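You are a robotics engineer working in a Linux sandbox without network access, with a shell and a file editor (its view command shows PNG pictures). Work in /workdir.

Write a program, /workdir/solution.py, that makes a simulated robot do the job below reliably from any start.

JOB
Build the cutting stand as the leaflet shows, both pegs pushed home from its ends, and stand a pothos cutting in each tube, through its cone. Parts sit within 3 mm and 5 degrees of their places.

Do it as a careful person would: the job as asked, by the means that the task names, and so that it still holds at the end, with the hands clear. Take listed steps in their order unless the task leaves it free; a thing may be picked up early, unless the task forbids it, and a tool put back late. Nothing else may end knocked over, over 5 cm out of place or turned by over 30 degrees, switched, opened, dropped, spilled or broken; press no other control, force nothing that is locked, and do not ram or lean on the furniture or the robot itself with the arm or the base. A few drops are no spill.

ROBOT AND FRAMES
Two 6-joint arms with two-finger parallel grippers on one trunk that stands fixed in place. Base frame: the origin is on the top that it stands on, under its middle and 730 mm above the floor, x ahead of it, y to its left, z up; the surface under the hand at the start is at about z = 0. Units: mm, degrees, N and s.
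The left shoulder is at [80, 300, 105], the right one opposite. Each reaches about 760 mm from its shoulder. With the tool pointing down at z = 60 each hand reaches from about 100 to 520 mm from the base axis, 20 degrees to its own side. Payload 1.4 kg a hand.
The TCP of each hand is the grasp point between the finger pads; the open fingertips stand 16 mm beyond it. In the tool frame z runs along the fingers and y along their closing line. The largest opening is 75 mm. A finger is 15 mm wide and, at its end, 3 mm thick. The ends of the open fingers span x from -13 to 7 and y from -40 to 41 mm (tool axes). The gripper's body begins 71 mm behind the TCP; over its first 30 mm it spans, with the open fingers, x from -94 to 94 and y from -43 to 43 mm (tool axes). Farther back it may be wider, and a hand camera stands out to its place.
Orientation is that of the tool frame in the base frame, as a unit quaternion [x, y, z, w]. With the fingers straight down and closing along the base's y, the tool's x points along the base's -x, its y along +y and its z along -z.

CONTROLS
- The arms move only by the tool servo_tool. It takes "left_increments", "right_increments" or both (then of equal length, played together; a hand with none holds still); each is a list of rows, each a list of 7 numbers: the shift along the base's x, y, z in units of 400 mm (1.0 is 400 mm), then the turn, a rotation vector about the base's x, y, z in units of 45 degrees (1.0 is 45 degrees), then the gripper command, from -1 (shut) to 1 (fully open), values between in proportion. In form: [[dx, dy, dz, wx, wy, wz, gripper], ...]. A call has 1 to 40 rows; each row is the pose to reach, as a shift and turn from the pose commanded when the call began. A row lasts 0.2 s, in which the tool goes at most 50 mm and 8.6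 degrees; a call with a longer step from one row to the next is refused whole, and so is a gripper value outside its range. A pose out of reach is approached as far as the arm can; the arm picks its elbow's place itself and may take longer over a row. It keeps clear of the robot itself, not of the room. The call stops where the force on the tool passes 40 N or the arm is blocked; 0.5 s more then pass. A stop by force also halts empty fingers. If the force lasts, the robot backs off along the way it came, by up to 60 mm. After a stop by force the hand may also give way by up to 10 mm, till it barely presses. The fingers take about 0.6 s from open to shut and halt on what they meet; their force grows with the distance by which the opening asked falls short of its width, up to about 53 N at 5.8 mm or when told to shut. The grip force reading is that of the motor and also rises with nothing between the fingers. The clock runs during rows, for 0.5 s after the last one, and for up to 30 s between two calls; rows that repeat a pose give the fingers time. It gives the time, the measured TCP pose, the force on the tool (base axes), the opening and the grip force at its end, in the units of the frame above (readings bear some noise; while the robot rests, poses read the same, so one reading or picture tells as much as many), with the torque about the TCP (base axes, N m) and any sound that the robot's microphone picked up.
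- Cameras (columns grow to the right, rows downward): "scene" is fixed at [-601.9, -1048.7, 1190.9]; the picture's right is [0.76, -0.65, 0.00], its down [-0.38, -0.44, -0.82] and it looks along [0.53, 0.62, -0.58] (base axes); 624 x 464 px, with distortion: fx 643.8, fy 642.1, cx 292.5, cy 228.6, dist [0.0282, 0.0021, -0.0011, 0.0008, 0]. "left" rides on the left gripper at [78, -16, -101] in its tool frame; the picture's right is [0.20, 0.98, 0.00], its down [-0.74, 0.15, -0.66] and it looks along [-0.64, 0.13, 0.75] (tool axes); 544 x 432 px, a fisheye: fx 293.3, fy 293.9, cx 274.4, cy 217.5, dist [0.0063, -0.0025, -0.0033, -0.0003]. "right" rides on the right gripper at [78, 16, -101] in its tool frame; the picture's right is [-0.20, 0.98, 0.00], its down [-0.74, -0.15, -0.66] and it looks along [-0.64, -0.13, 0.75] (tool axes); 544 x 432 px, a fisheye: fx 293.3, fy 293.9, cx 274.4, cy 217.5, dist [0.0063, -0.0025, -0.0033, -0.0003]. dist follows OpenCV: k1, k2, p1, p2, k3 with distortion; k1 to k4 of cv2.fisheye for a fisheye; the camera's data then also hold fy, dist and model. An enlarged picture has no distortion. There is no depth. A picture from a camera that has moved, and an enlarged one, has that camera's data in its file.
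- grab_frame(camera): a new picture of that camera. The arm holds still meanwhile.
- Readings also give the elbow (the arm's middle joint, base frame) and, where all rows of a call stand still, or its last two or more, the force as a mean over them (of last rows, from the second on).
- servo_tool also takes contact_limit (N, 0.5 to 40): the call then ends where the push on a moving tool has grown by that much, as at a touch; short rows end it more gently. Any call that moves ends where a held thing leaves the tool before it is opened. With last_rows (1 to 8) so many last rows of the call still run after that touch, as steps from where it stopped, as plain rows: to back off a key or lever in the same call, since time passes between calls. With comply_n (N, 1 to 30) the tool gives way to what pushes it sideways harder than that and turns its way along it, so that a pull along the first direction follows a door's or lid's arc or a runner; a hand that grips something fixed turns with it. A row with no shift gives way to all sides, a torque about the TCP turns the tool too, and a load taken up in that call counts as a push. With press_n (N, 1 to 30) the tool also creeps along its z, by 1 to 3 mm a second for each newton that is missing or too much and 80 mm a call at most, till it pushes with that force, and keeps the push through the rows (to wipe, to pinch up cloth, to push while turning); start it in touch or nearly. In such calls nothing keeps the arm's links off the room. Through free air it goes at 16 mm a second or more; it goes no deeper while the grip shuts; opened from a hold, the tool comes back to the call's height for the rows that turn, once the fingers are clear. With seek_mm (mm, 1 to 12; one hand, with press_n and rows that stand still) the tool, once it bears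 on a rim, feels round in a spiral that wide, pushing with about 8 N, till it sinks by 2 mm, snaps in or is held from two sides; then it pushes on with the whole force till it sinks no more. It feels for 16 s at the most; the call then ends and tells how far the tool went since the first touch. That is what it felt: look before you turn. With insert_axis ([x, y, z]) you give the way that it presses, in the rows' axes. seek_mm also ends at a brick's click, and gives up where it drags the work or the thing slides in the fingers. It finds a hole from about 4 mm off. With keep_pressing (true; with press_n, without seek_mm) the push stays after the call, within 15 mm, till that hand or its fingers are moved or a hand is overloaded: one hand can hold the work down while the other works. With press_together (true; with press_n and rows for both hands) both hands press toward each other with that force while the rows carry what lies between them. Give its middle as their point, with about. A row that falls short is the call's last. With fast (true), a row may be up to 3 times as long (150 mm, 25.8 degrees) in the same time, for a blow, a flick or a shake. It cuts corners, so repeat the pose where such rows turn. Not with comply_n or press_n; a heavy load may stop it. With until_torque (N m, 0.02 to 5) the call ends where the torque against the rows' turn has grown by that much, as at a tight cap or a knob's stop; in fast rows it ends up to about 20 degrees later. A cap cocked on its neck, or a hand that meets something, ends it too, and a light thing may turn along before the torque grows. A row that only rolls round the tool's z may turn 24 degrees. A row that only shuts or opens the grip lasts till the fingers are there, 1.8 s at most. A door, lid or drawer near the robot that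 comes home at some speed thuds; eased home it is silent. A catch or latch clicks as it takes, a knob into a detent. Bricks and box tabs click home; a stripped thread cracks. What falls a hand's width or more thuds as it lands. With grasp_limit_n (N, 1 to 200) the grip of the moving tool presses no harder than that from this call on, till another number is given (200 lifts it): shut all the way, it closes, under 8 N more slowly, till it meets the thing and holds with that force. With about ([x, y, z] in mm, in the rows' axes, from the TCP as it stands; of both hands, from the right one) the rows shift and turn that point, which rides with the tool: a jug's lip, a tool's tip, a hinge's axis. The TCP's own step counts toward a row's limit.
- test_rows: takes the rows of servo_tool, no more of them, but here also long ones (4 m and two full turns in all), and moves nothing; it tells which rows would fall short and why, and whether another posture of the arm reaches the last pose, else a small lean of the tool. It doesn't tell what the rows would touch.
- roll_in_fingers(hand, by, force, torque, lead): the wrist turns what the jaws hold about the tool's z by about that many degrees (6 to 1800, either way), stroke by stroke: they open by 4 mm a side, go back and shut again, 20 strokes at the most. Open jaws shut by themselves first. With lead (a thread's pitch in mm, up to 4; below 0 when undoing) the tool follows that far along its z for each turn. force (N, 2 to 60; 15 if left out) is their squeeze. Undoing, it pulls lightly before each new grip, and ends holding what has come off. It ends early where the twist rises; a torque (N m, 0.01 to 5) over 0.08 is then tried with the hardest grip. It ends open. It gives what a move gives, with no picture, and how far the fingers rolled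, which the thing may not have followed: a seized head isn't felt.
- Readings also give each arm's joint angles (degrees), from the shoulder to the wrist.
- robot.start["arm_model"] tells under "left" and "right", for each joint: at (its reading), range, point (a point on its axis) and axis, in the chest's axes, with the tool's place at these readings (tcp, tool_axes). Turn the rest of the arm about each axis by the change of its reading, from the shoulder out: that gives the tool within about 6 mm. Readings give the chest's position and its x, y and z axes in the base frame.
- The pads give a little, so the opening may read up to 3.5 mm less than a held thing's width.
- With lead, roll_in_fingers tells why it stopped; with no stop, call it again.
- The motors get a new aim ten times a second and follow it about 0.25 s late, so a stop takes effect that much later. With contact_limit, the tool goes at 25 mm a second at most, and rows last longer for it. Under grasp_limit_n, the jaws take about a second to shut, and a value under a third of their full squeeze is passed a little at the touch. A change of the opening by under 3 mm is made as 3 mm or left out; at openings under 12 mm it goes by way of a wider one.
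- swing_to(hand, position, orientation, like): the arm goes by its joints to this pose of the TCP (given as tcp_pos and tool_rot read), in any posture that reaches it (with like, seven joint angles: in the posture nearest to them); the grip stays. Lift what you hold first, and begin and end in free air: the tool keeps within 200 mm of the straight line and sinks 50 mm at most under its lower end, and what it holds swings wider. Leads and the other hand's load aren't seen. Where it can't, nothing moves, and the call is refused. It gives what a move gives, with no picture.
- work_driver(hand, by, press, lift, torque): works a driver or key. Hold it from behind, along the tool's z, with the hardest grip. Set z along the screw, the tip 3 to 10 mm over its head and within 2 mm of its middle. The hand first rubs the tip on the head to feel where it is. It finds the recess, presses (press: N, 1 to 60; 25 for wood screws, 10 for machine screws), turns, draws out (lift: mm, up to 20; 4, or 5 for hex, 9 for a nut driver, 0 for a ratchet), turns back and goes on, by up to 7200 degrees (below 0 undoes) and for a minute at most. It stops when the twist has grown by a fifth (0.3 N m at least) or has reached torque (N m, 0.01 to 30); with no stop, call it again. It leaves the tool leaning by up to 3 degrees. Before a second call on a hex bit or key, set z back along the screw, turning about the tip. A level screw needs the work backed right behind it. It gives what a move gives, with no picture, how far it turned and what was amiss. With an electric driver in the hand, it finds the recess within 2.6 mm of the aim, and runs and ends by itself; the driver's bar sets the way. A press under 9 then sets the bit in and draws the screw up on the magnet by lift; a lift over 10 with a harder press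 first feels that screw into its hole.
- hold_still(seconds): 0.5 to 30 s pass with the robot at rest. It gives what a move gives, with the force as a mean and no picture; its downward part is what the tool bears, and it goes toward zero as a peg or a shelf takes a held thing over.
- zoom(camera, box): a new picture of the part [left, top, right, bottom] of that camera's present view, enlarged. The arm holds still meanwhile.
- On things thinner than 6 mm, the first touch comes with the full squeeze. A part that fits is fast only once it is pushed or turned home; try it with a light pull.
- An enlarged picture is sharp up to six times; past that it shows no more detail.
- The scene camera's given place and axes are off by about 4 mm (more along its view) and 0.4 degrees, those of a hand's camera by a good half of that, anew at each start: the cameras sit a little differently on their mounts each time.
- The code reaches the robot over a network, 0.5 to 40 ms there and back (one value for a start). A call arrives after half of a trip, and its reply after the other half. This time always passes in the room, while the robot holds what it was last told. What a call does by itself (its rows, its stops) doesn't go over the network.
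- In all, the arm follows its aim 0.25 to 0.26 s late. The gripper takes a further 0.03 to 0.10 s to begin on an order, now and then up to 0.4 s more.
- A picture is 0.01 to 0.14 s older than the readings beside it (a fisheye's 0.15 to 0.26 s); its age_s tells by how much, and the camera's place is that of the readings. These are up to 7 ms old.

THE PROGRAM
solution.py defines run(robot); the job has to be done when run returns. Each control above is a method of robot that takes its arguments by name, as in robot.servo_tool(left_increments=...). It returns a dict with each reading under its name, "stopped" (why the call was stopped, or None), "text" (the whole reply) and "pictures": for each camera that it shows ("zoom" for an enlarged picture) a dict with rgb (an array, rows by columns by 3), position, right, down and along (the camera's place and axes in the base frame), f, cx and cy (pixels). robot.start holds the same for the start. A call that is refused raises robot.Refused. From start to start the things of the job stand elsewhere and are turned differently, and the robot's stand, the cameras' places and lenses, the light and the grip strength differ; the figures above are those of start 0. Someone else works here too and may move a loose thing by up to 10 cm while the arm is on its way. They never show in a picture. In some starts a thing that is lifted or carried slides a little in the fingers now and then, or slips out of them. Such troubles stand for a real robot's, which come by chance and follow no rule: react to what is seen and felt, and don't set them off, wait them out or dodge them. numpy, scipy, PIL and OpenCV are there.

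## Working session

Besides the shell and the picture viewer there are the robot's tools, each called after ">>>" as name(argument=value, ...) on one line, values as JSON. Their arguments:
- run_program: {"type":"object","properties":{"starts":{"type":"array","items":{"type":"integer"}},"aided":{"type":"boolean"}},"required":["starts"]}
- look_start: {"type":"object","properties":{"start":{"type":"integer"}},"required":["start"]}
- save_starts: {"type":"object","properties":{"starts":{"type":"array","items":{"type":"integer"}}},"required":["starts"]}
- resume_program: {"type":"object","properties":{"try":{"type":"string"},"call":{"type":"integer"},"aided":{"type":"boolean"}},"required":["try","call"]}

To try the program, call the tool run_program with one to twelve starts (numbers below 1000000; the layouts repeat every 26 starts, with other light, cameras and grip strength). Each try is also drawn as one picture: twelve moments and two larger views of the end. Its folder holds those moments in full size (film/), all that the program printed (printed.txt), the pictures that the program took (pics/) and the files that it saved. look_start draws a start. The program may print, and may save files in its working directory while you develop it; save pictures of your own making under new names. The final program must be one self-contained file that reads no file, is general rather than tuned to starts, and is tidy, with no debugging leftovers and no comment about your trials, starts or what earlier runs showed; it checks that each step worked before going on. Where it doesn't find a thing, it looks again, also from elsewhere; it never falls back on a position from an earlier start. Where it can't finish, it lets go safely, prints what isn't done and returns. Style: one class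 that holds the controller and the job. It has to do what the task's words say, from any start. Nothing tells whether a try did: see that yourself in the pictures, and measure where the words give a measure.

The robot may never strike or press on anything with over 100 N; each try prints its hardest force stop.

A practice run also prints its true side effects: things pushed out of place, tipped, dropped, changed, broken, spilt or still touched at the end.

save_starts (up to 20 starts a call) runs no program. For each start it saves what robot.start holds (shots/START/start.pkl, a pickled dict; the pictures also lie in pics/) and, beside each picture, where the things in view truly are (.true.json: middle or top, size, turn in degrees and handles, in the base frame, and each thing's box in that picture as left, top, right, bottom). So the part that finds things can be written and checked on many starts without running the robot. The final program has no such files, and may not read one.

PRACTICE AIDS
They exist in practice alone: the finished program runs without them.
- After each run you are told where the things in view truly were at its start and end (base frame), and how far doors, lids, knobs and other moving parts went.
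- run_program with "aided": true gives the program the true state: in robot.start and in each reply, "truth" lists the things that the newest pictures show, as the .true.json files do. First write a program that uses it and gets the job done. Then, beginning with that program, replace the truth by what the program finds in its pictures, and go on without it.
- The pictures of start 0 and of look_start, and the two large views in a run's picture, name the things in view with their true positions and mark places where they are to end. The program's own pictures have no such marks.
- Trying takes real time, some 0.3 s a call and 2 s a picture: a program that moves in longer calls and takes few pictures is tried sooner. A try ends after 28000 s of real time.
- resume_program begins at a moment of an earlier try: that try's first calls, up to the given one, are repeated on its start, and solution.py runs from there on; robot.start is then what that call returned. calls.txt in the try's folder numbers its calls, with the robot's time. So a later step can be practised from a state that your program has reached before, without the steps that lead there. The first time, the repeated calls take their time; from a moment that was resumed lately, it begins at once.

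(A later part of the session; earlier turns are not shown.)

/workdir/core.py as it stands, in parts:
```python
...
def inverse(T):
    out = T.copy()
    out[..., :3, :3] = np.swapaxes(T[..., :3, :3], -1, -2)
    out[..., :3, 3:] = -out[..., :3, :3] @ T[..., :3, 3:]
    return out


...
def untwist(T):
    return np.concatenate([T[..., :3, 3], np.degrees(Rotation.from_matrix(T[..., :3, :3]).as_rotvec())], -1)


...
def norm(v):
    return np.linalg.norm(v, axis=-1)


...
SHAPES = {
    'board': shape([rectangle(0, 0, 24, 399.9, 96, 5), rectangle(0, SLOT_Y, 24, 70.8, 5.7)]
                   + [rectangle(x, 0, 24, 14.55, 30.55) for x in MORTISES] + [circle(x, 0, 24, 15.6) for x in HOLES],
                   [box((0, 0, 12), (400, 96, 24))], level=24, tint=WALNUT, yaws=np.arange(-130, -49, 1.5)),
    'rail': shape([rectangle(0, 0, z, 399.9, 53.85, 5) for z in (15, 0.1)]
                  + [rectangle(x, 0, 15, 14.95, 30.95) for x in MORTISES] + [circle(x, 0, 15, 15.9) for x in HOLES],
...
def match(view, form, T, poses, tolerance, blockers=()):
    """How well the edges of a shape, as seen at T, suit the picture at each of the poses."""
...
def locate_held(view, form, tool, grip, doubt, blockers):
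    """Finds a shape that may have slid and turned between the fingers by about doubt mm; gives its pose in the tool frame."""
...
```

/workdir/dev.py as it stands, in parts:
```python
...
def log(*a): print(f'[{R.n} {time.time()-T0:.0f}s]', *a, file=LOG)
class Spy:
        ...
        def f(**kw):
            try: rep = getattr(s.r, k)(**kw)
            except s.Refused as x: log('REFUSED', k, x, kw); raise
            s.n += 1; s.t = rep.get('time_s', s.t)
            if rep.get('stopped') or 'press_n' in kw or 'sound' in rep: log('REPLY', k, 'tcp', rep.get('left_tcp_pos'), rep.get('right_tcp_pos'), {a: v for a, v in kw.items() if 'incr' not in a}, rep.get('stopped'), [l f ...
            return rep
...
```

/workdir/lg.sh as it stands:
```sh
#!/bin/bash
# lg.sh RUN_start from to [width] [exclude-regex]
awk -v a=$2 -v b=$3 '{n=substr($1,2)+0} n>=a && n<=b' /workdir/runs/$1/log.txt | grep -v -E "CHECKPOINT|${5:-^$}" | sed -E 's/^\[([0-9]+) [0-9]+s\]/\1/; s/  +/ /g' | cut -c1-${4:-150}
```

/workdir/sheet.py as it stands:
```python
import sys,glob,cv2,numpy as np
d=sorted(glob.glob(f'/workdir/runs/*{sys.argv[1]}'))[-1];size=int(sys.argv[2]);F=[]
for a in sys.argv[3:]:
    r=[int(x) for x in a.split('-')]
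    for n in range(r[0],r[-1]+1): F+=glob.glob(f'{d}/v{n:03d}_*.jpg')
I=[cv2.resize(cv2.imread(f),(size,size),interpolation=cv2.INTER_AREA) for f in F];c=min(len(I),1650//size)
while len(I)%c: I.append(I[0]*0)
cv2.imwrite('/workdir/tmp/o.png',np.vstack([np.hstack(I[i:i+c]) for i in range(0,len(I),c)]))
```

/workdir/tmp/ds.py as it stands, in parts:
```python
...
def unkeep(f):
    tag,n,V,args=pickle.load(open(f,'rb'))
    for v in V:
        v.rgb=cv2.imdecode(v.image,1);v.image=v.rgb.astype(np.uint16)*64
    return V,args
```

View /workdir/tmp/o.png

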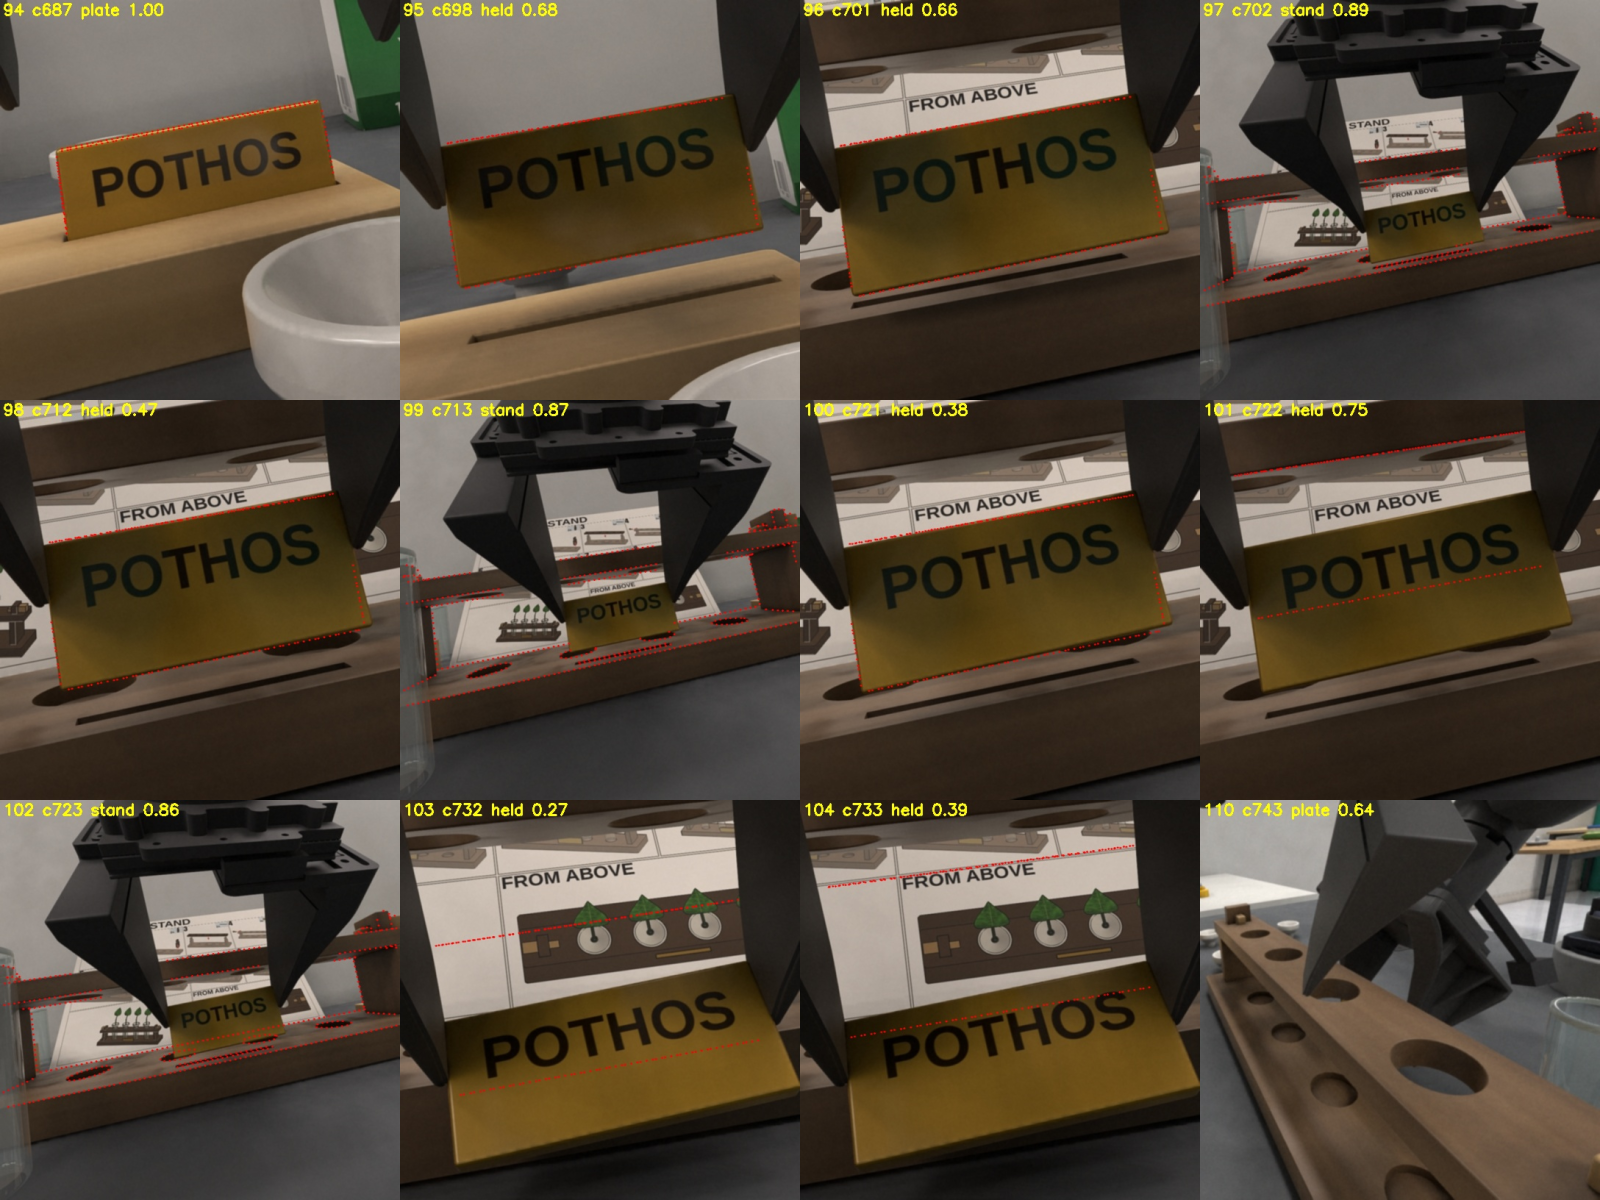

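```bash
cd /workdir; for s in 026_start53 026_start56 026_start59 026_start61 023_start1 023_start10 023_start13 023_start7 023_start9; do echo "-- $s"; grep -A22 "take plate" runs/$s/log.txt | grep -E "take plate|held|left_to_go|locate plate|REPLY" | sed -E 's/^\[([0-9]+) [0-9]+s\]/\1/; s/  +/ /g' | cut -c1-150 | head -8; done
```

```text
-- 026_start53
478 === take plate9 (587.9,-250.2,11.9 yaw -100.1 tilt 0.0) right[0] cost 4.7 seat 0 tcp [-0. -6. 28.] lean 60 a [ 10. 27. 111. -16. 17. 11.]
483 locate plate 1 pic 62 share 1.00 n 179 moved [-0.2 0.2 0.2 -0.3 -0.2 0.1] (588.1,-250.0,12.1 yaw -100.0 tilt 0.4)
491 held pic 63 share 0.90 n 182 slid [-0.2 -0. 0.9 0.1 -0.1 -0. ]
494 held pic 64 share 0.87 n 250 slid [-0.3 0.2 -0.1 -0.1 3.2 0. ]
498 REPLY servo_tool tcp [171.1, 592.2, 394.1] [397.3, 140.9, 76.4] {} stopped in row 1 (right hand): the held thing left the tool; the commanded pose
509 locate plate 3 pic 74 share 0.47 n 111 moved [ 2.7 0.2 0.2 2.8 -0.7 -1. ] (393.3,132.9,14.2 yaw -88.8 tilt 2.9)
543 locate plate 6 pic 78 share 0.45 n 57 moved [ 1.8 0.7 -0.1 -0. 0. -0.8] (464.8,272.2,23.9 yaw -87.8 tilt 0.0)
-- 026_start56
405 === take plate9 (509.9,-548.4,12.0 yaw -96.4 tilt 0.0) right[0] cost 5.8 seat 0 tcp [-0. -8. 31.] lean 50 a [-34. 27. 102. 5. -21. -19.]
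410 locate plate 1 pic 63 share 1.00 n 181 moved [ 2.9 -0.4 -0.2 -0.8 -0. 0.2] (509.1,-551.3,11.8 yaw -96.2 tilt 0.9)
419 held pic 64 share 0.94 n 257 slid [-1.6 -0.1 1. -0.1 -0.5 0.1]
423 held pic 65 share 0.91 n 253 slid [-0. -0. -0. -0. 0.3 0.1]
430 left_to_go 0.3 [ 0.6 -0.5 0.3 -0.3 0.3 -0.1] F [-0.1, -0.4, -0.9] w 69.1
431 left_to_go 1.1 [ 0.7 -0.1 1.1 0.1 -0.1 -0.1] F [-0.5, 0.1, -1.0] w 69.1
432 left_to_go -0.2 [-0.7 -0.8 -0.2 -0. -0. -0. ] F [-1.1, -0.8, 0.3] w 69.1
-- 026_start59
456 === take plate9 (526.4,-378.1,12.0 yaw -87.1 tilt 0.0) right[0] cost 4.6 seat 0 tcp [-0. -6. 28.] lean 60 a [-14. 16. 127. -22. -14. -9.]
461 locate plate 1 pic 68 share 1.00 n 180 moved [-1.4 0.2 -0.3 -0.6 0. 0.2] (526.6,-376.7,11.7 yaw -87.0 tilt 0.6)
468 held pic 69 share 0.98 n 196 slid [-0.7 -0. 0. 0.1 -0.5 -0. ]
471 held pic 70 share 0.92 n 186 slid [ 0.1 0. -0.2 0. -0.4 -0. ]
478 left_to_go -0.3 [ 1.1 1. -0.3 -0.3 -0.1 0. ] F [0.2, -0.5, -0.5] w 69.4
479 left_to_go 0.7 [ 0.7 0.4 0.7 0.2 -0.2 -0. ] F [0.5, -2.0, -1.7] w 69.4
480 left_to_go -0.4 [-0.3 -1.1 -0.4 -0.1 -0.2 0.6] F [0.0, -1.0, 0.3] w 69.4
-- 026_start61
432 === take plate9 (519.5,-494.8,12.0 yaw -87.3 tilt 0.0) right[0] cost 4.8 seat 0 tcp [-0. -8. 31.] lean 56 a [-31. 23. 113. -6. -27. -20.]
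437 locate plate 1 pic 69 share 0.61 n 110 moved [-0.3 0.3 -1.2 0.2 0.1 0.9] (519.7,-494.5,10.8 yaw -86.4 tilt 0.2)
445 held pic 70 share 0.91 n 181 slid [-0.4 0.3 0.7 0. -0.5 -0.1]
449 held pic 71 share 0.90 n 180 slid [ 0. 0. -0.1 0.1 0.1 0. ]
455 left_to_go 9.5 [ 1.2 2. 9.5 0.7 0.3 -0.2] F [-1.1, 0.2, 2.6] w 69.3
459 held pic 73 share 0.82 n 166 slid [-0. 0.1 -0.3 -0. 0.1 0.1]
465 left_to_go 0.8 [ 1.7 1.1 0.8 -0.2 -0.4 -0. ] F [-0.2, -0.8, -1.6] w 69.3
466 left_to_go 1.3 [ 0.7 0.7 1.3 -0. -0.1 0. ] F [-0.7, -1.1, 0.0] w 69.3
-- 023_start1
-- 023_start10
-- 023_start13
-- 023_start7
389 CHECKPOINT take plate9 (525.9,-378.1,11.6 yaw -87.3 tilt 0.1) right cost 4.1 seat tcp [-0. -6. 29.] lean 55 a [-13. 17. 122. -12. -13. -9.] in [-0
394 locate plate 1 pic 47 share 0.89 n 163 moved [-0.2 -0.2 0.2 -2.8 -0.1 -0.2] (525.7,-377.8,11.8 yaw -87.6 tilt 2.7)
404 held pic 48 share 0.91 n 258 slid [ 0.5 -0. -0.1 -0.6 -3.9 -0.2]
407 held pic 49 share 0.86 n 237 slid [-0.8 -0.3 1. 0.6 0.1 0.6]
415 left_to_go 11.3 [-2.1 2.3 11.3 0.7 1. -0.1] F [0.5, 0.8, 2.4] w 69.2
419 held pic 51 share 0.89 n 254 slid [ 0.9 -0.2 -1.2 -0.2 -0. -0.3]
426 left_to_go 2.9 [ 2.5 1.2 2.9 -0.2 -0.1 -0.2] F [0.4, 0.4, -0.8] w 69.2
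427 left_to_go 4.0 [ 2. 1.9 4. 0.3 -0.2 -0.2] F [0.1, -2.1, -0.5] w 69.2
-- 023_start9
465 CHECKPOINT take plate9 (520.8,-495.0,11.1 yaw -87.3 tilt 0.1) right cost 4.3 seat tcp [-0. -6. 29.] lean 55 a [-30. 24. 111. -4. -26. -20.] in [0.
470 locate plate 1 pic 60 share 0.87 n 153 moved [-2.7 6.7 -0.2 -1.7 -0.4 -0.7] (527.4,-492.1,11.0 yaw -88.0 tilt 1.8)
480 held pic 61 share 0.93 n 274 slid [-1.2 -0.3 -4.3 -0.5 9.7 -0. ]
484 held pic 62 share 0.88 n 259 slid [ 2.5 0.4 0.4 -0.1 1.4 -0.5]
491 left_to_go 11.7 [-0.5 1.7 11.7 0.9 0.8 -0.4] F [-2.3, -1.6, 3.0] w 69.0
495 held pic 64 share 0.89 n 272 slid [ 1.6 -0.1 -2.1 0.2 0.3 0.3]
502 left_to_go 11.8 [ 1.1 5.3 11.8 1.1 0.2 -0.3] F [-1.3, 1.3, 5.5] w 69.0
506 held pic 66 share 0.93 n 197 slid [-0.2 0.1 -0.1 -0. -4.7 -0. ]
```

```bash
cd /workdir; for f in $(grep -l "left the tool" runs/*/log.txt | grep -v 027_); do echo "$f: $(grep -E "take |left the tool" $f | grep -v TROUBLE | grep -B1 "REPLY" | grep -v '^--' | sed -E 's/.*take ([a-z0-9]+).*/\1/; s/^\[([0-9]+) ([0-9]+)s\] REPLY.*tcp (\[[^]]*\]) (\[[^]]*\]) (\{[^}]*\}).*\((left|right) hand.*/c\1 \2s \6 \3\4 \5;/' | head -6 | tr '\n' ' ' | cut -c1-330)"; done; cat > tmp/t3.py <<'EOF'
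from ds import *
import core
for run,ks in (('026_start60',(95,96,98,100,103)),('026_start61',(70,71,73)),('026_start59',(69,70)),('026_start56',(64,65)),('026_start53',(63,64))):
  for k in ks:
    V,(name,tool,grip,doubt,bl,res)=unkeep(f'/workdir/runs/{run}/k{k:03d}.pkl')
    out=[]
    for sp in ((2,.6,2,.7,2.5,.7),(3,1,3,3,3,3),(6,2,6,8,8,8)):
        core.SLIDING=sp
        r=locate_held(V[0],SHAPES[name],tool,grip,doubt,bl)
        out.append(f'{r.share:.2f} {untwist(inverse(grip)@r.T).round(1)}')
    print(run[-2:],k,' | '.join(out))
EOF
cd tmp; python3 t3.py
```

```text
runs/016_start0/log.txt: [382 846s] take === peg15 True [383 848s] REPLY servo_tool {} stopped in row 6 (right hand): the held thing left the tool; the commanded pose is now the measured one ['heard: thud', 'stopped in row 6 (right hand): the held thing left the tool; the commanded pose is now the measured one'] 
runs/016_start16/log.txt: [279 562s] take === rail5 True [280 564s] REPLY servo_tool {} stopped in row 1 (right hand): the held thing left the tool; the commanded pose is now the measured one ['stopped in row 1 (right hand): the held thing left the tool; the commanded pose is now the measured one'] 
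runs/023_start4/log.txt: [602 1430s] take === tube16 True c603 1431s left [658.5, 137.4, 133.4][282.8, -404.8, 390.0] {}; 
runs/026_start53/log.txt: plate9 c498 1164s right [171.1, 592.2, 394.1][397.3, 140.9, 76.4] {}; 
runs/026_start56/log.txt: cutting20 c736 1776s left [230.0, 312.7, 22.5][168.6, -592.1, 398.0] {'grasp_limit_n': 200}; cutting23 c800 1902s left [364.7, 158.7, 41.0][171.8, -595.9, 392.3] {'grasp_limit_n': 200}; 
runs/026_start59/log.txt: tube16 c508 1227s right [166.5, 593.8, 381.1][415.8, -54.8, 231.6] {}; cutting23 c1046 2451s right [165.4, 589.0, 386.4][274.7, 417.0, 116.1] {}; 
runs/026_start61/log.txt: cutting21 c802 1935s right [163.7, 580.1, 388.8][207.2, 144.6, 21.4] {}; 
60 95 0.70 [ 0.7  1.3  0.3  1.7 -0.8 -0.1] | 0.77 [ 0.8  1.4  0.3  1.9 -1.  -0.3] | 0.96 [ 0.5  2.9  0.4  3.  -0.9 -4.6]
60 96 0.65 [ 0.  -0.3 -0.2 -0.2 -0.2  0.1] | 0.81 [ 0.4 -0.8  0.   0.4 -1.2  0.2] | 0.93 [ 0.2 -1.4  0.   0.8 -1.1 -3.7]
60 98 0.75 [ 0.5 -0.3  0.4  1.1 -1.   0. ] | 0.81 [ 0.3 -0.3  0.3  0.8 -1.2  0.5] | 0.92 [-0.2  1.3  0.4  1.  -1.1 -2.7]
60 100 0.40 [ 0.1  0.1  0.2  0.1 -0.1 -0. ] | 0.74 [ 0.5 -0.8  0.4 -2.6 -1.6  0.4] | 0.81 [ 0.5 -0.3  0.5  1.  -1.6 -1.4]
60 103 0.33 [-0.   0.   0.   0.   0.1 -0. ] | 0.57 [-0.4 -0.1  3.7  1.5  1.5 -0.1] | 0.56 [-0.9 -1.2  3.7  1.9  1.5  2. ]
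61 70 0.90 [-0.3  1.  -0.   0.4 -0.   0. ] | 0.91 [ 0.3  1.2 -0.   0.4 -0.2 -0.7] | 0.90 [-0.4  1.2 -0.  -0.1 -0.2 -0.9]
61 71 0.90 [-0.  -0.2  0.  -0.1 -0.  -0. ] | 0.88 [-0.  -0.2  0.  -0.  -0.1 -0.4] | 0.94 [ 0.1 -0.8  0.  -2.1 -0.1 -1.2]
61 73 0.88 [-0.3  1.6  0.3  0.8  0.2  0. ] | 0.84 [-0.3  1.5  0.4  1.3  0.1  0. ] | 0.85 [-0.1 -1.2  0.2 -2.6  0.  -1.4]
59 69 0.91 [ 0.   0.4  0.6  0.2 -0.1 -0.1] | 0.99 [-0.4 -1.   0.5 -2.2 -0.1 -0.2] | 0.98 [-0.5 -1.4  0.6 -3.7 -0.1 -0.5]
59 70 0.82 [ 0.  -0.2  0.1  0.2 -0.1  0. ] | 0.82 [ 0.1 -0.2  0.1  0.4 -0.1  0.2] | 0.83 [ 0.1  0.2  0.1  1.6 -0.1  0.2]
56 64 0.94 [-0.3  2.1  0.7  0.5  0.1  0. ] | 0.94 [-0.4  2.1  0.7  0.3  0.1  0.1] | 0.94 [-0.4  2.1  0.7  0.1  0.1  0.1]
56 65 0.94 [-0.  -0.2  0.  -0.3  0.1 -0. ] | 0.94 [-0.1 -0.2  0.  -0.3  0.1 -0.2] | 0.95 [-0.1 -0.3  0.  -0.4  0.1 -0.3]
53 63 0.90 [ 0.   0.8 -0.3  0.2 -0.1 -0. ] | 0.95 [-0.3  0.4 -0.3 -0.9 -0.1 -0.2] | 0.96 [-0.2 -1.1 -0.3 -4.2 -0.1 -0. ]
53 64 0.85 [-0.3 -1.  -0.  -1.5  0.1  0. ] | 0.85 [-0.3 -0.9 -0.  -0.7  0.2 -0. ] | 0.82 [-0.2 -2.1 -0.  -4.1  0.   0.7]
```

```bash
cd /workdir; ./lg.sh 026_start55 205 250 170 "settle" | head -22; python3 sheet.py 026_start55 400 19-23 27-29
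```

```text
205 left_to_go -0.1 [-1.3 -0.8 -0.1 -0.2 0.2 0.2] F [0.2, -0.6, 1.6] w 13.3
207 set_fingers right 36 -> 36.1 force 0.1
210 locate board 1 pic 17 share 0.93 n 274 moved [ 0.4 0.6 0.4 0.1 -0.1 -0.4] (434.3,-253.0,0.4 yaw -88.0 tilt 0.1)
211 locate_along upright 1 pic 18 share 0.92 n 246 moved [-0.1 -0.2 0.1 0.3 0.2 0.6] (440.2,-424.8,9.8 yaw -87.4 tilt 0.3)
211 offset upright8 gap 0.1 aside 0.3
211 mount === upright8 SEATED host board (440.4,-424.9,9.7 yaw -88.0 tilt 0.1)
212 === take upright7 (504.4,-545.7,7.1 yaw -86.5 tilt 0.0) right[0] cost 3.0 seat -172 tcp [ 0. 0. 66.] lean 40 a [-34. 33. 81. 34. -22. -30.]
213 set_fingers right 36 -> 36.1 force 0.0
216 locate upright 1 pic 19 share 0.86 n 226 moved [ 2.9 0.4 0.2 -0.1 -0. 0. ] (505.0,-548.6,7.3 yaw -86.5 tilt 0.1)
222 set_fingers right 0 -> 13.1 force 55.2
224 held pic 20 share 0.51 n 99 slid [-0.5 0.4 0.2 -0.2 -0.5 0.3]
227 held pic 21 share 0.17 n 33 slid [ 0.1 -0.1 -0.1 -0. -0. -0.1]
228 held pic 22 share 0.16 n 32 slid [ 0.2 -0.1 -0. -0. -0. -0.1]
240 locate stand 3 pic 25 share 0.56 n 302 moved [ 0.3 -2.2 -0.3 -0.2 -0.1 0.4] (432.1,-253.4,-0.3 yaw -87.6 tilt 0.2)
240 locate upright 3 pic 28 share 0.15 n 68 moved [-0. 0.1 -0.4 -0.3 0.1 0.2] (456.5,-74.4,72.9 yaw -88.7 tilt 7.4)
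240 === TROUBLE the upright cannot be seen in the hand ['g', 'mount', 'sight_seat']
243 held pic 29 share 0.16 n 31 slid [-0.5 -0. -0.5 -0. 0.5 -0. ]
250 set_fingers right 36 -> 35.9 force 0.2
```

View /workdir/tmp/o.png

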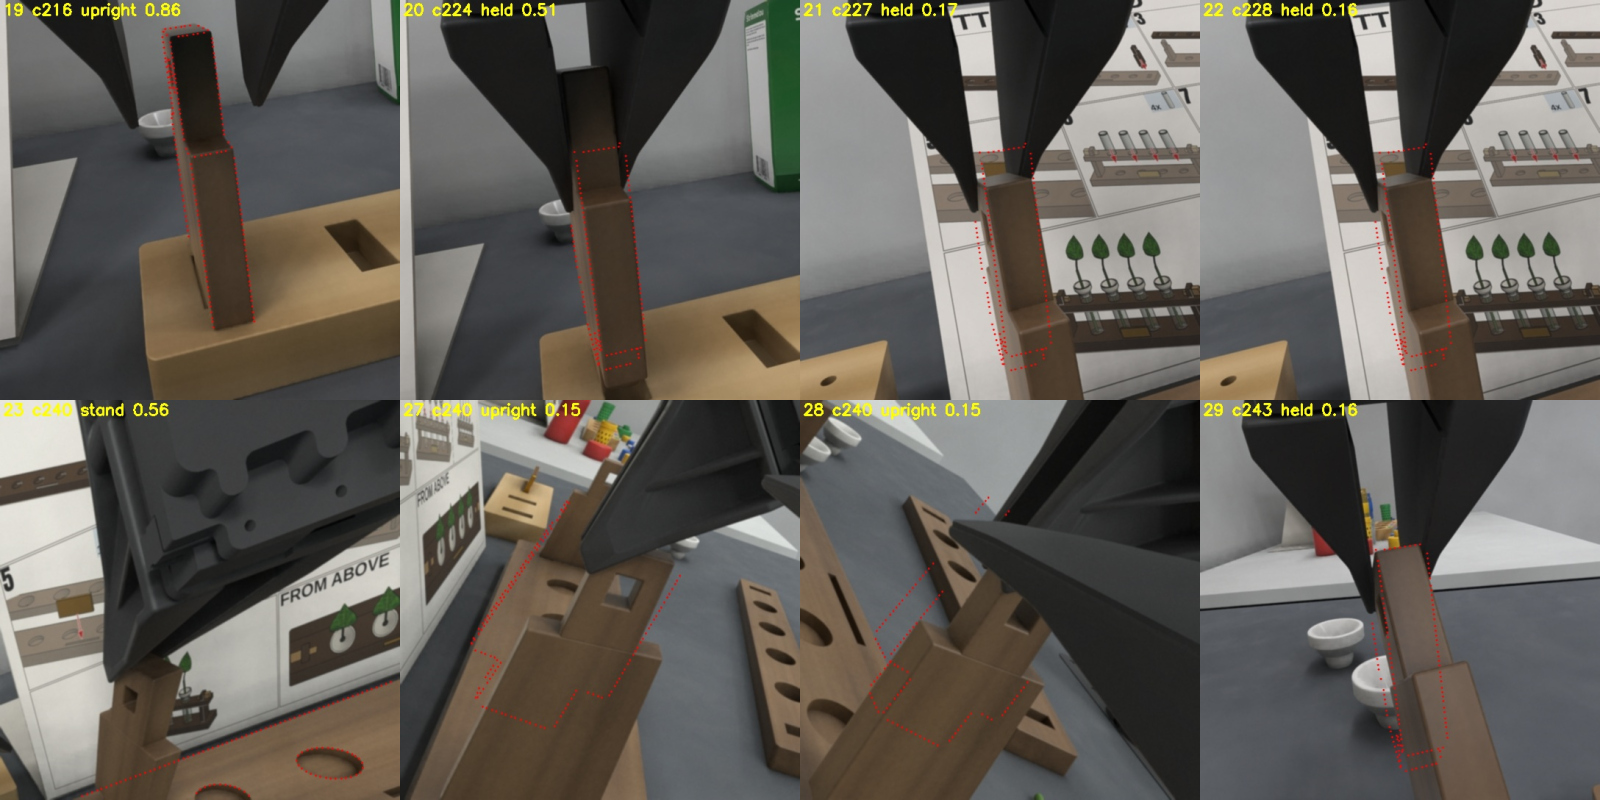

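```bash
cd /workdir; ls runs/026_start60/v*plate* runs/026_start60/v*held* | sed 's/.*\/v//' | tr '\n' ' ' | cut -c1-900; python3 - <<'EOF'
import cv2,glob,numpy as np
F=[f for f in sorted(glob.glob('/workdir/runs/026_start60/v*plate*')) if int(f.split('/v')[-1][:3])>111][::5][:8]+sorted(glob.glob('/workdir/runs/026_start53/v*plate*'))[-4:]
I=[cv2.resize(cv2.imread(f),(330,330),interpolation=cv2.INTER_AREA) for f in F]
cv2.imwrite('/workdir/tmp/o.png',np.vstack([np.hstack(I[i:i+4]) for i in range(0,12,4)]))
EOF
```

```text
033_held.jpg 034_held.jpg 044_held.jpg 045_held.jpg 050_held.jpg 051_held.jpg 058_held.jpg 059_held.jpg 068_held.jpg 069_held.jpg 077_held.jpg 078_held.jpg 094_plate.jpg 095_held.jpg 096_held.jpg 098_held.jpg 100_held.jpg 101_held.jpg 103_held.jpg 104_held.jpg 108_plate.jpg 109_plate.jpg 110_plate.jpg 111_held.jpg 112_plate.jpg 113_plate.jpg 114_plate.jpg 115_plate.jpg 116_plate.jpg 117_plate.jpg 118_plate.jpg 119_plate.jpg 121_plate.jpg 122_plate.jpg 123_plate.jpg 124_plate.jpg 125_plate.jpg 126_plate.jpg 127_plate.jpg 128_plate.jpg 129_plate.jpg 130_plate.jpg 131_plate.jpg 132_plate.jpg 133_plate.jpg 134_held.jpg 135_held.jpg 136_plate.jpg 137_plate.jpg 138_plate.jpg 139_plate.jpg 140_plate.jpg 141_plate.jpg 142_plate.jpg 143_plate.jpg 145_plate.jpg 146_plate.jpg 147_plate.jpg 148_plate.jpg 149_plate.jpg 150_plate.jpg 151_plate.jpg 152_plate.jpg 153_plate.jpg 154_plate.jpg 155_plate.jp
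```

View /workdir/tmp/o.png

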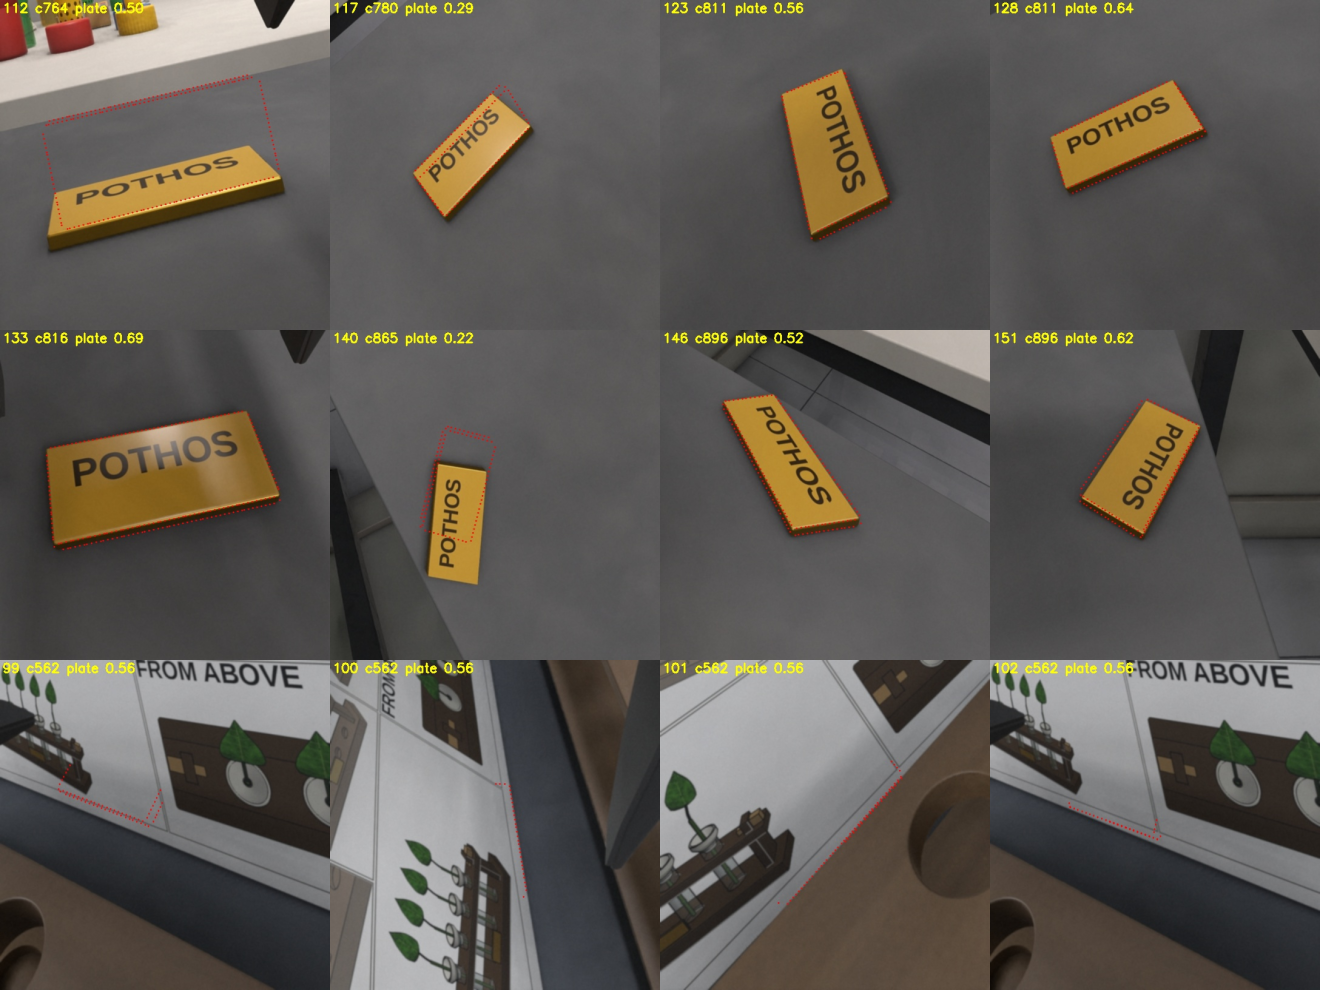

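```bash
cd /workdir; ./lg.sh 026_start53 489 562 150 "offset" | head -40; python3 sheet.py 026_start53 330 63-66 72-74
```

```text
489 set_fingers right 0 -> 69.2 force 54.9
491 held pic 63 share 0.90 n 182 slid [-0.2 -0. 0.9 0.1 -0.1 -0. ]
493 settle False [-1.4 -3.1 -7.7] rot [-1.2 0.7 0.1]
494 held pic 64 share 0.87 n 250 slid [-0.3 0.2 -0.1 -0.1 3.2 0. ]
495 locate stand 1 pic 65 share 0.84 n 458 moved [-0.5 -0.3 0.2 -0.1 0. 0. ] (427.7,137.3,0.2 yaw -87.9 tilt 0.1)
498 REPLY servo_tool tcp [171.1, 592.2, 394.1] [397.3, 140.9, 76.4] {} stopped in row 1 (right hand): the held thing left the tool; the commanded pose
499 set_fingers right 75 -> 75.0 force 0.1
499 === TROUBLE the plate slipped out of the right hand ['g', 'mount', 'feel_in', 'line_up', 'g', 'settle', 'wiggle', 'command', 'lose']
509 locate stand 3 pic 68 share 0.74 n 1799 moved [ 0.3 0.1 0.2 -0.1 0. 0.2] (427.8,137.0,0.2 yaw -87.7 tilt 0.1)
509 locate_along plate 3 pic 71 share 0.41 n 100 moved [ 0.1 -1.2 0.2 0.6 -0.1 -0.4] (391.7,135.5,14.4 yaw -88.0 tilt 0.5)
509 locate plate 3 pic 74 share 0.47 n 111 moved [ 2.7 0.2 0.2 2.8 -0.7 -1. ] (393.3,132.9,14.2 yaw -88.8 tilt 2.9)
519 locate stand 3 pic 77 share 0.72 n 1521 moved [ 0. -1.1 0.2 -0.1 -0. -0.1] (426.8,136.9,0.3 yaw -87.8 tilt 0.3)
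519 find_lost === board1 loose host None (426.8,136.9,0.3 yaw -87.8 tilt 0.3)
543 search k078 7 (array([258., -30.]), array([525.8, 300. ]))
543 locate plate 6 pic 78 share 0.45 n 57 moved [ 1.8 0.7 -0.1 -0. 0. -0.8] (464.8,272.2,23.9 yaw -87.8 tilt 0.0)
543 locate plate 6 pic 78 share 0.28 n 48 moved [ 2.2 2. 0. -0. 0. 1.2] (403.9,137.7,24.0 yaw -91.8 tilt 0.0)
543 locate plate 6 pic 78 share 0.43 n 56 moved [ 3.2 1.1 -0.1 0. 0. -0.4] (473.2,44.8,23.9 yaw -87.4 tilt 0.0)
543 locate plate 6 pic 78 share 0.41 n 58 moved [ 1.4 2.6 -0.2 0. 0. -0.9] (466.6,222.8,23.8 yaw -87.9 tilt 0.0)
543 locate plate 6 pic 78 share 0.36 n 58 moved [ 1.2 1.2 -0.2 0.1 0. -0.9] (471.2,96.8,23.8 yaw -87.9 tilt 0.1)
543 locate plate 6 pic 78 share 0.61 n 95 moved [ 1.5 -0.3 2.2 5.8 1.8 -0.5] (506.2,280.0,26.5 yaw -89.8 tilt 84.2)
543 locate plate 6 pic 78 share 0.48 n 76 moved [ 3.7 3.4 -5. -4.3 0.6 5.4] (543.1,179.0,22.9 yaw 87.2 tilt 94.4)
543 locate plate 6 pic 78 share 0.61 n 88 moved [-2.8 2.1 -2.5 4.2 -1.4 -0.2] (538.4,285.5,28.3 yaw -89.4 tilt 94.2)
543 locate plate 6 pic 78 share 0.52 n 79 moved [ 1.2 -6.8 5.6 2.5 1.1 -1. ] (511.7,177.6,19.4 yaw 89.1 tilt 92.5)
553 locate plate 3 pic 81 share 0.22 n 99 moved [ 7.2 -11.4 0.3 0. 0. -0.4] (539.0,278.3,16.9 yaw -89.4 tilt 94.2)
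553 locate plate 3 pic 84 share 0.25 n 111 moved [ 9.2 11.8 -0.4 0. 0. 0.4] (507.0,270.7,14.8 yaw -89.7 tilt 84.1)
553 locate plate 3 pic 87 share 0.25 n 121 moved [-0.5 -1.3 1.2 -4.4 0.1 -0.5] (537.3,285.9,26.9 yaw -89.3 tilt 89.7)
553 locate plate 3 pic 90 share 0.24 n 120 moved [-0.3 -1.3 -1.1 -4.9 -0.3 0.8] (505.0,280.3,27.7 yaw -89.4 tilt 89.0)
562 locate plate 3 pic 93 share 0.35 n 112 moved [ 1.9 6.3 0.2 0. -0. -1.7] (512.2,179.6,25.6 yaw 89.2 tilt 92.5)
562 locate plate 3 pic 96 share 0.40 n 109 moved [ 9.7 9.2 -1. -0. -0. 2.4] (545.3,187.6,12.9 yaw 87.0 tilt 94.4)
562 locate plate 3 pic 99 share 0.56 n 187 moved [12. 6.3 0.4 -9.2 1.1 0.7] (512.6,189.7,25.5 yaw 90.2 tilt 83.3)
562 locate plate 3 pic 102 share 0.56 n 100 moved [ 11.4 0.4 -1.1 -18.9 -2.2 -1.5] (544.8,190.2,21.5 yaw 89.6 tilt 113.0)
562 find_lost === plate9 loose host None (544.8,190.2,21.5 yaw 89.6 tilt 113.0)
```

View /workdir/tmp/o.png

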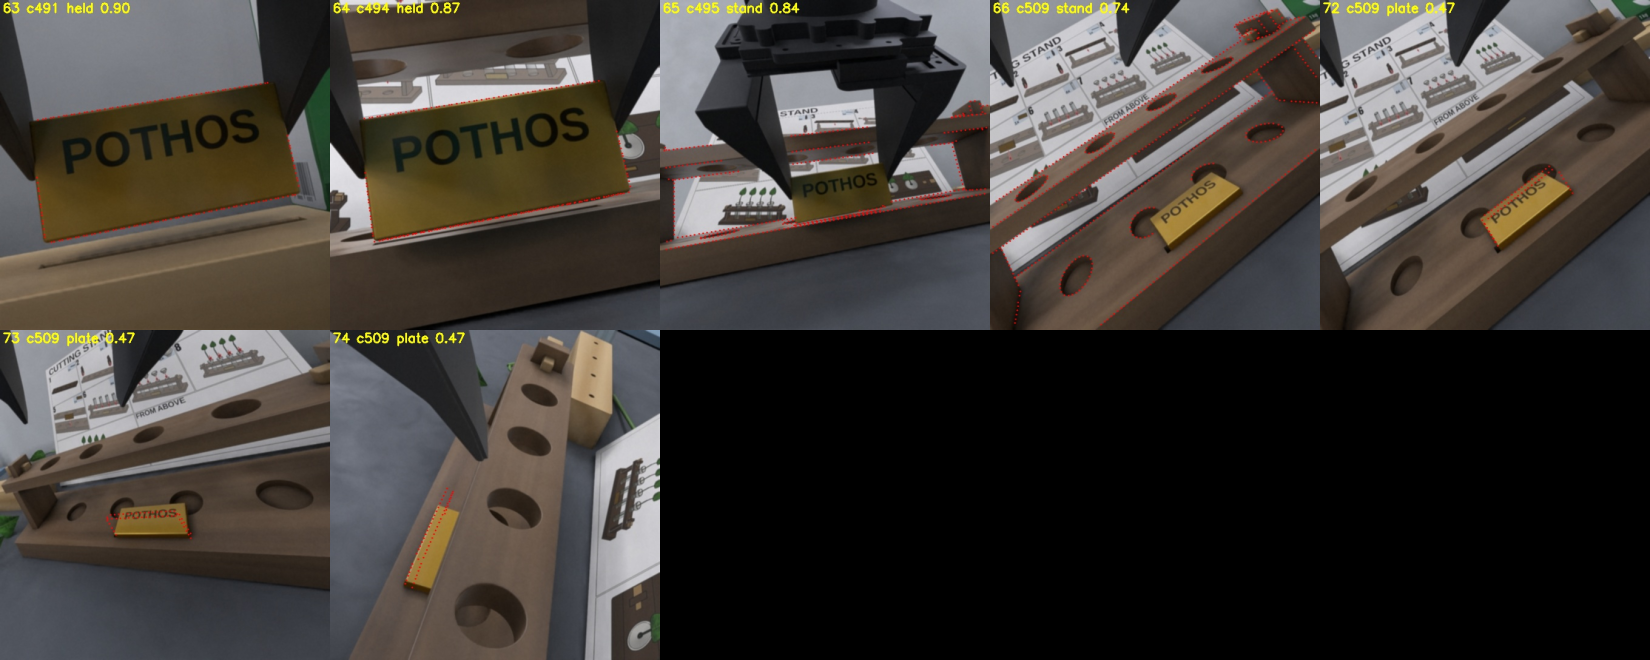

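```bash
cd /workdir; for s in 026_start53 026_start56 026_start59 026_start60 026_start61; do echo "-- $s"; awk '/take plate/{f=1} f&&/settle|held|left_to_go/{print} /mount ===|TROUBLE/{if(f)exit}' runs/$s/log.txt | sed -E 's/^\[([0-9]+) [0-9]+s\]/\1/; s/  +/ /g' | cut -c1-90 | sed -n 4,10p; done; python3 - <<'EOF'
import re,glob,numpy as np
E=[]
for f in glob.glob('/workdir/runs/02[67]*/log.txt'):
    for l in open(f):
        m=re.match(r'\[(\d+) \d+s\] settle (\w+) \[([^\]]*)\]',l)
        if m:
            v=np.array(m.group(3).split(),float).reshape(-1,3); E.append((np.linalg.norm(v,axis=1).max(),f.split('/')[-2],m.group(1),v[0]))
d=np.array([e[0] for e in E]); print(len(d),np.percentile(d,[50,75,90,97,99]))
for e in sorted(E,key=lambda e:-e[0])[:14]: print(e)
EOF
```

```text
-- 026_start53
491 held pic 63 share 0.90 n 182 slid [-0.2 -0. 0.9 0.1 -0.1 -0. ]
493 settle False [-1.4 -3.1 -7.7] rot [-1.2 0.7 0.1]
494 held pic 64 share 0.87 n 250 slid [-0.3 0.2 -0.1 -0.1 3.2 0. ]
498 REPLY servo_tool tcp [171.1, 592.2, 394.1] [397.3, 140.9, 76.4] {} stopped in row 1 (r
499 === TROUBLE the plate slipped out of the right hand ['g', 'mount', 'feel_in', 'line_up
-- 026_start56
419 held pic 64 share 0.94 n 257 slid [-1.6 -0.1 1. -0.1 -0.5 0.1]
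422 settle False [-3.9 -3. -4.8] rot [-0.9 1.4 0.3]
423 held pic 65 share 0.91 n 253 slid [-0. -0. -0. -0. 0.3 0.1]
428 settle True [ 0.5 -0.3 -0.4] rot [ 0.1 0.1 -0.1]
430 left_to_go 0.3 [ 0.6 -0.5 0.3 -0.3 0.3 -0.1] F [-0.1, -0.4, -0.9] w 69.1
431 left_to_go 1.1 [ 0.7 -0.1 1.1 0.1 -0.1 -0.1] F [-0.5, 0.1, -1.0] w 69.1
432 left_to_go -0.2 [-0.7 -0.8 -0.2 -0. -0. -0. ] F [-1.1, -0.8, 0.3] w 69.1
-- 026_start59
468 held pic 69 share 0.98 n 196 slid [-0.7 -0. 0. 0.1 -0.5 -0. ]
470 settle False [-1.5 -3.5 -5.9] rot [-1.3 0.7 0.3]
471 held pic 70 share 0.92 n 186 slid [ 0.1 0. -0.2 0. -0.4 -0. ]
476 settle False [-0.5 -0.8 1.3] rot [-0. 0.1 0. ]
478 left_to_go -0.3 [ 1.1 1. -0.3 -0.3 -0.1 0. ] F [0.2, -0.5, -0.5] w 69.4
479 left_to_go 0.7 [ 0.7 0.4 0.7 0.2 -0.2 -0. ] F [0.5, -2.0, -1.7] w 69.4
480 left_to_go -0.4 [-0.3 -1.1 -0.4 -0.1 -0.2 0.6] F [0.0, -1.0, 0.3] w 69.4
-- 026_start60
698 held pic 95 share 0.68 n 183 slid [-1.1 -0.3 2. 0.1 -2.2 0.1]
700 settle False [-1.3 -1.6 -2.8] rot [-0.3 0.5 0.5]
701 held pic 96 share 0.66 n 183 slid [ 0.3 0.1 -0. 0.1 0.2 -0.2]
706 settle True [-0.7 -0.2 -0.8] rot [-0.2 0.1 0. ]
708 left_to_go 9.5 [ 0.6 2.7 9.5 0.8 -0.3 0.4] F [0.1, -2.7, 2.6] w 69.1
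711 settle False [0.7 0.1 1. ] rot [0.2 0. 0.2]
712 held pic 98 share 0.47 n 130 slid [-0. 0.1 -0. 0.1 0. -0.2]
-- 026_start61
445 held pic 70 share 0.91 n 181 slid [-0.4 0.3 0.7 0. -0.5 -0.1]
448 settle False [-1.3 -2.7 -3.2] rot [-1. 0.7 0.2]
449 held pic 71 share 0.90 n 180 slid [ 0. 0. -0.1 0.1 0.1 0. ]
453 settle True [-0.2 0.4 -0.9] rot [-0.2 0.2 0.2]
455 left_to_go 9.5 [ 1.2 2. 9.5 0.7 0.3 -0.2] F [-1.1, 0.2, 2.6] w 69.3
458 settle False [-1.9 -0.3 -1.3] rot [-0.2 0.2 0.3]
459 held pic 73 share 0.82 n 166 slid [-0. 0.1 -0.3 -0. 0.1 0.1]
722 [1.25692386 2.12661483 3.57518257 5.87884773 7.69174209]
(np.float64(41.56188157434646), '026_start55', '226', array([19.9,  3.7, 36.3]))
(np.float64(12.280065146407), '026_start55', '247', array([-5.6,  6.2, -9. ]))
(np.float64(11.557248807566618), '026_start60', '731', array([-4.6, -4.5, -9.6]))
(np.float64(8.417838202293984), '026_start53', '493', array([-1.4, -3.1, -7.7]))
(np.float64(8.340863264674706), '026_start59', '933', array([-6.1,  1. , -5.6]))
(np.float64(8.238931969618394), '026_start60', '1117', array([3.6, 0.4, 7.4]))
(np.float64(7.981854421122951), '026_start61', '306', array([0.3, 1.1, 7.9]))
(np.float64(7.763375554486592), '026_start56', '238', array([1.3, 2.3, 7.3]))
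(np.float64(7.422263805605403), '026_start60', '539', array([ 0.6, -1.7, -7.2]))
(np.float64(7.332803011127464), '026_start60', '504', array([-2.1,  0.6, -7. ]))
(np.float64(7.24085630295202), '026_start59', '938', array([-4.1, -0.9, -5.9]))
(np.float64(7.022107945624305), '026_start59', '470', array([-1.5, -3.5, -5.9]))
(np.float64(7.004284403134985), '026_start56', '490', array([-1.2,  0.1, -6.9]))
(np.float64(6.87386354243376), '026_start56', '422', array([-3.9, -3. , -4.8]))
```

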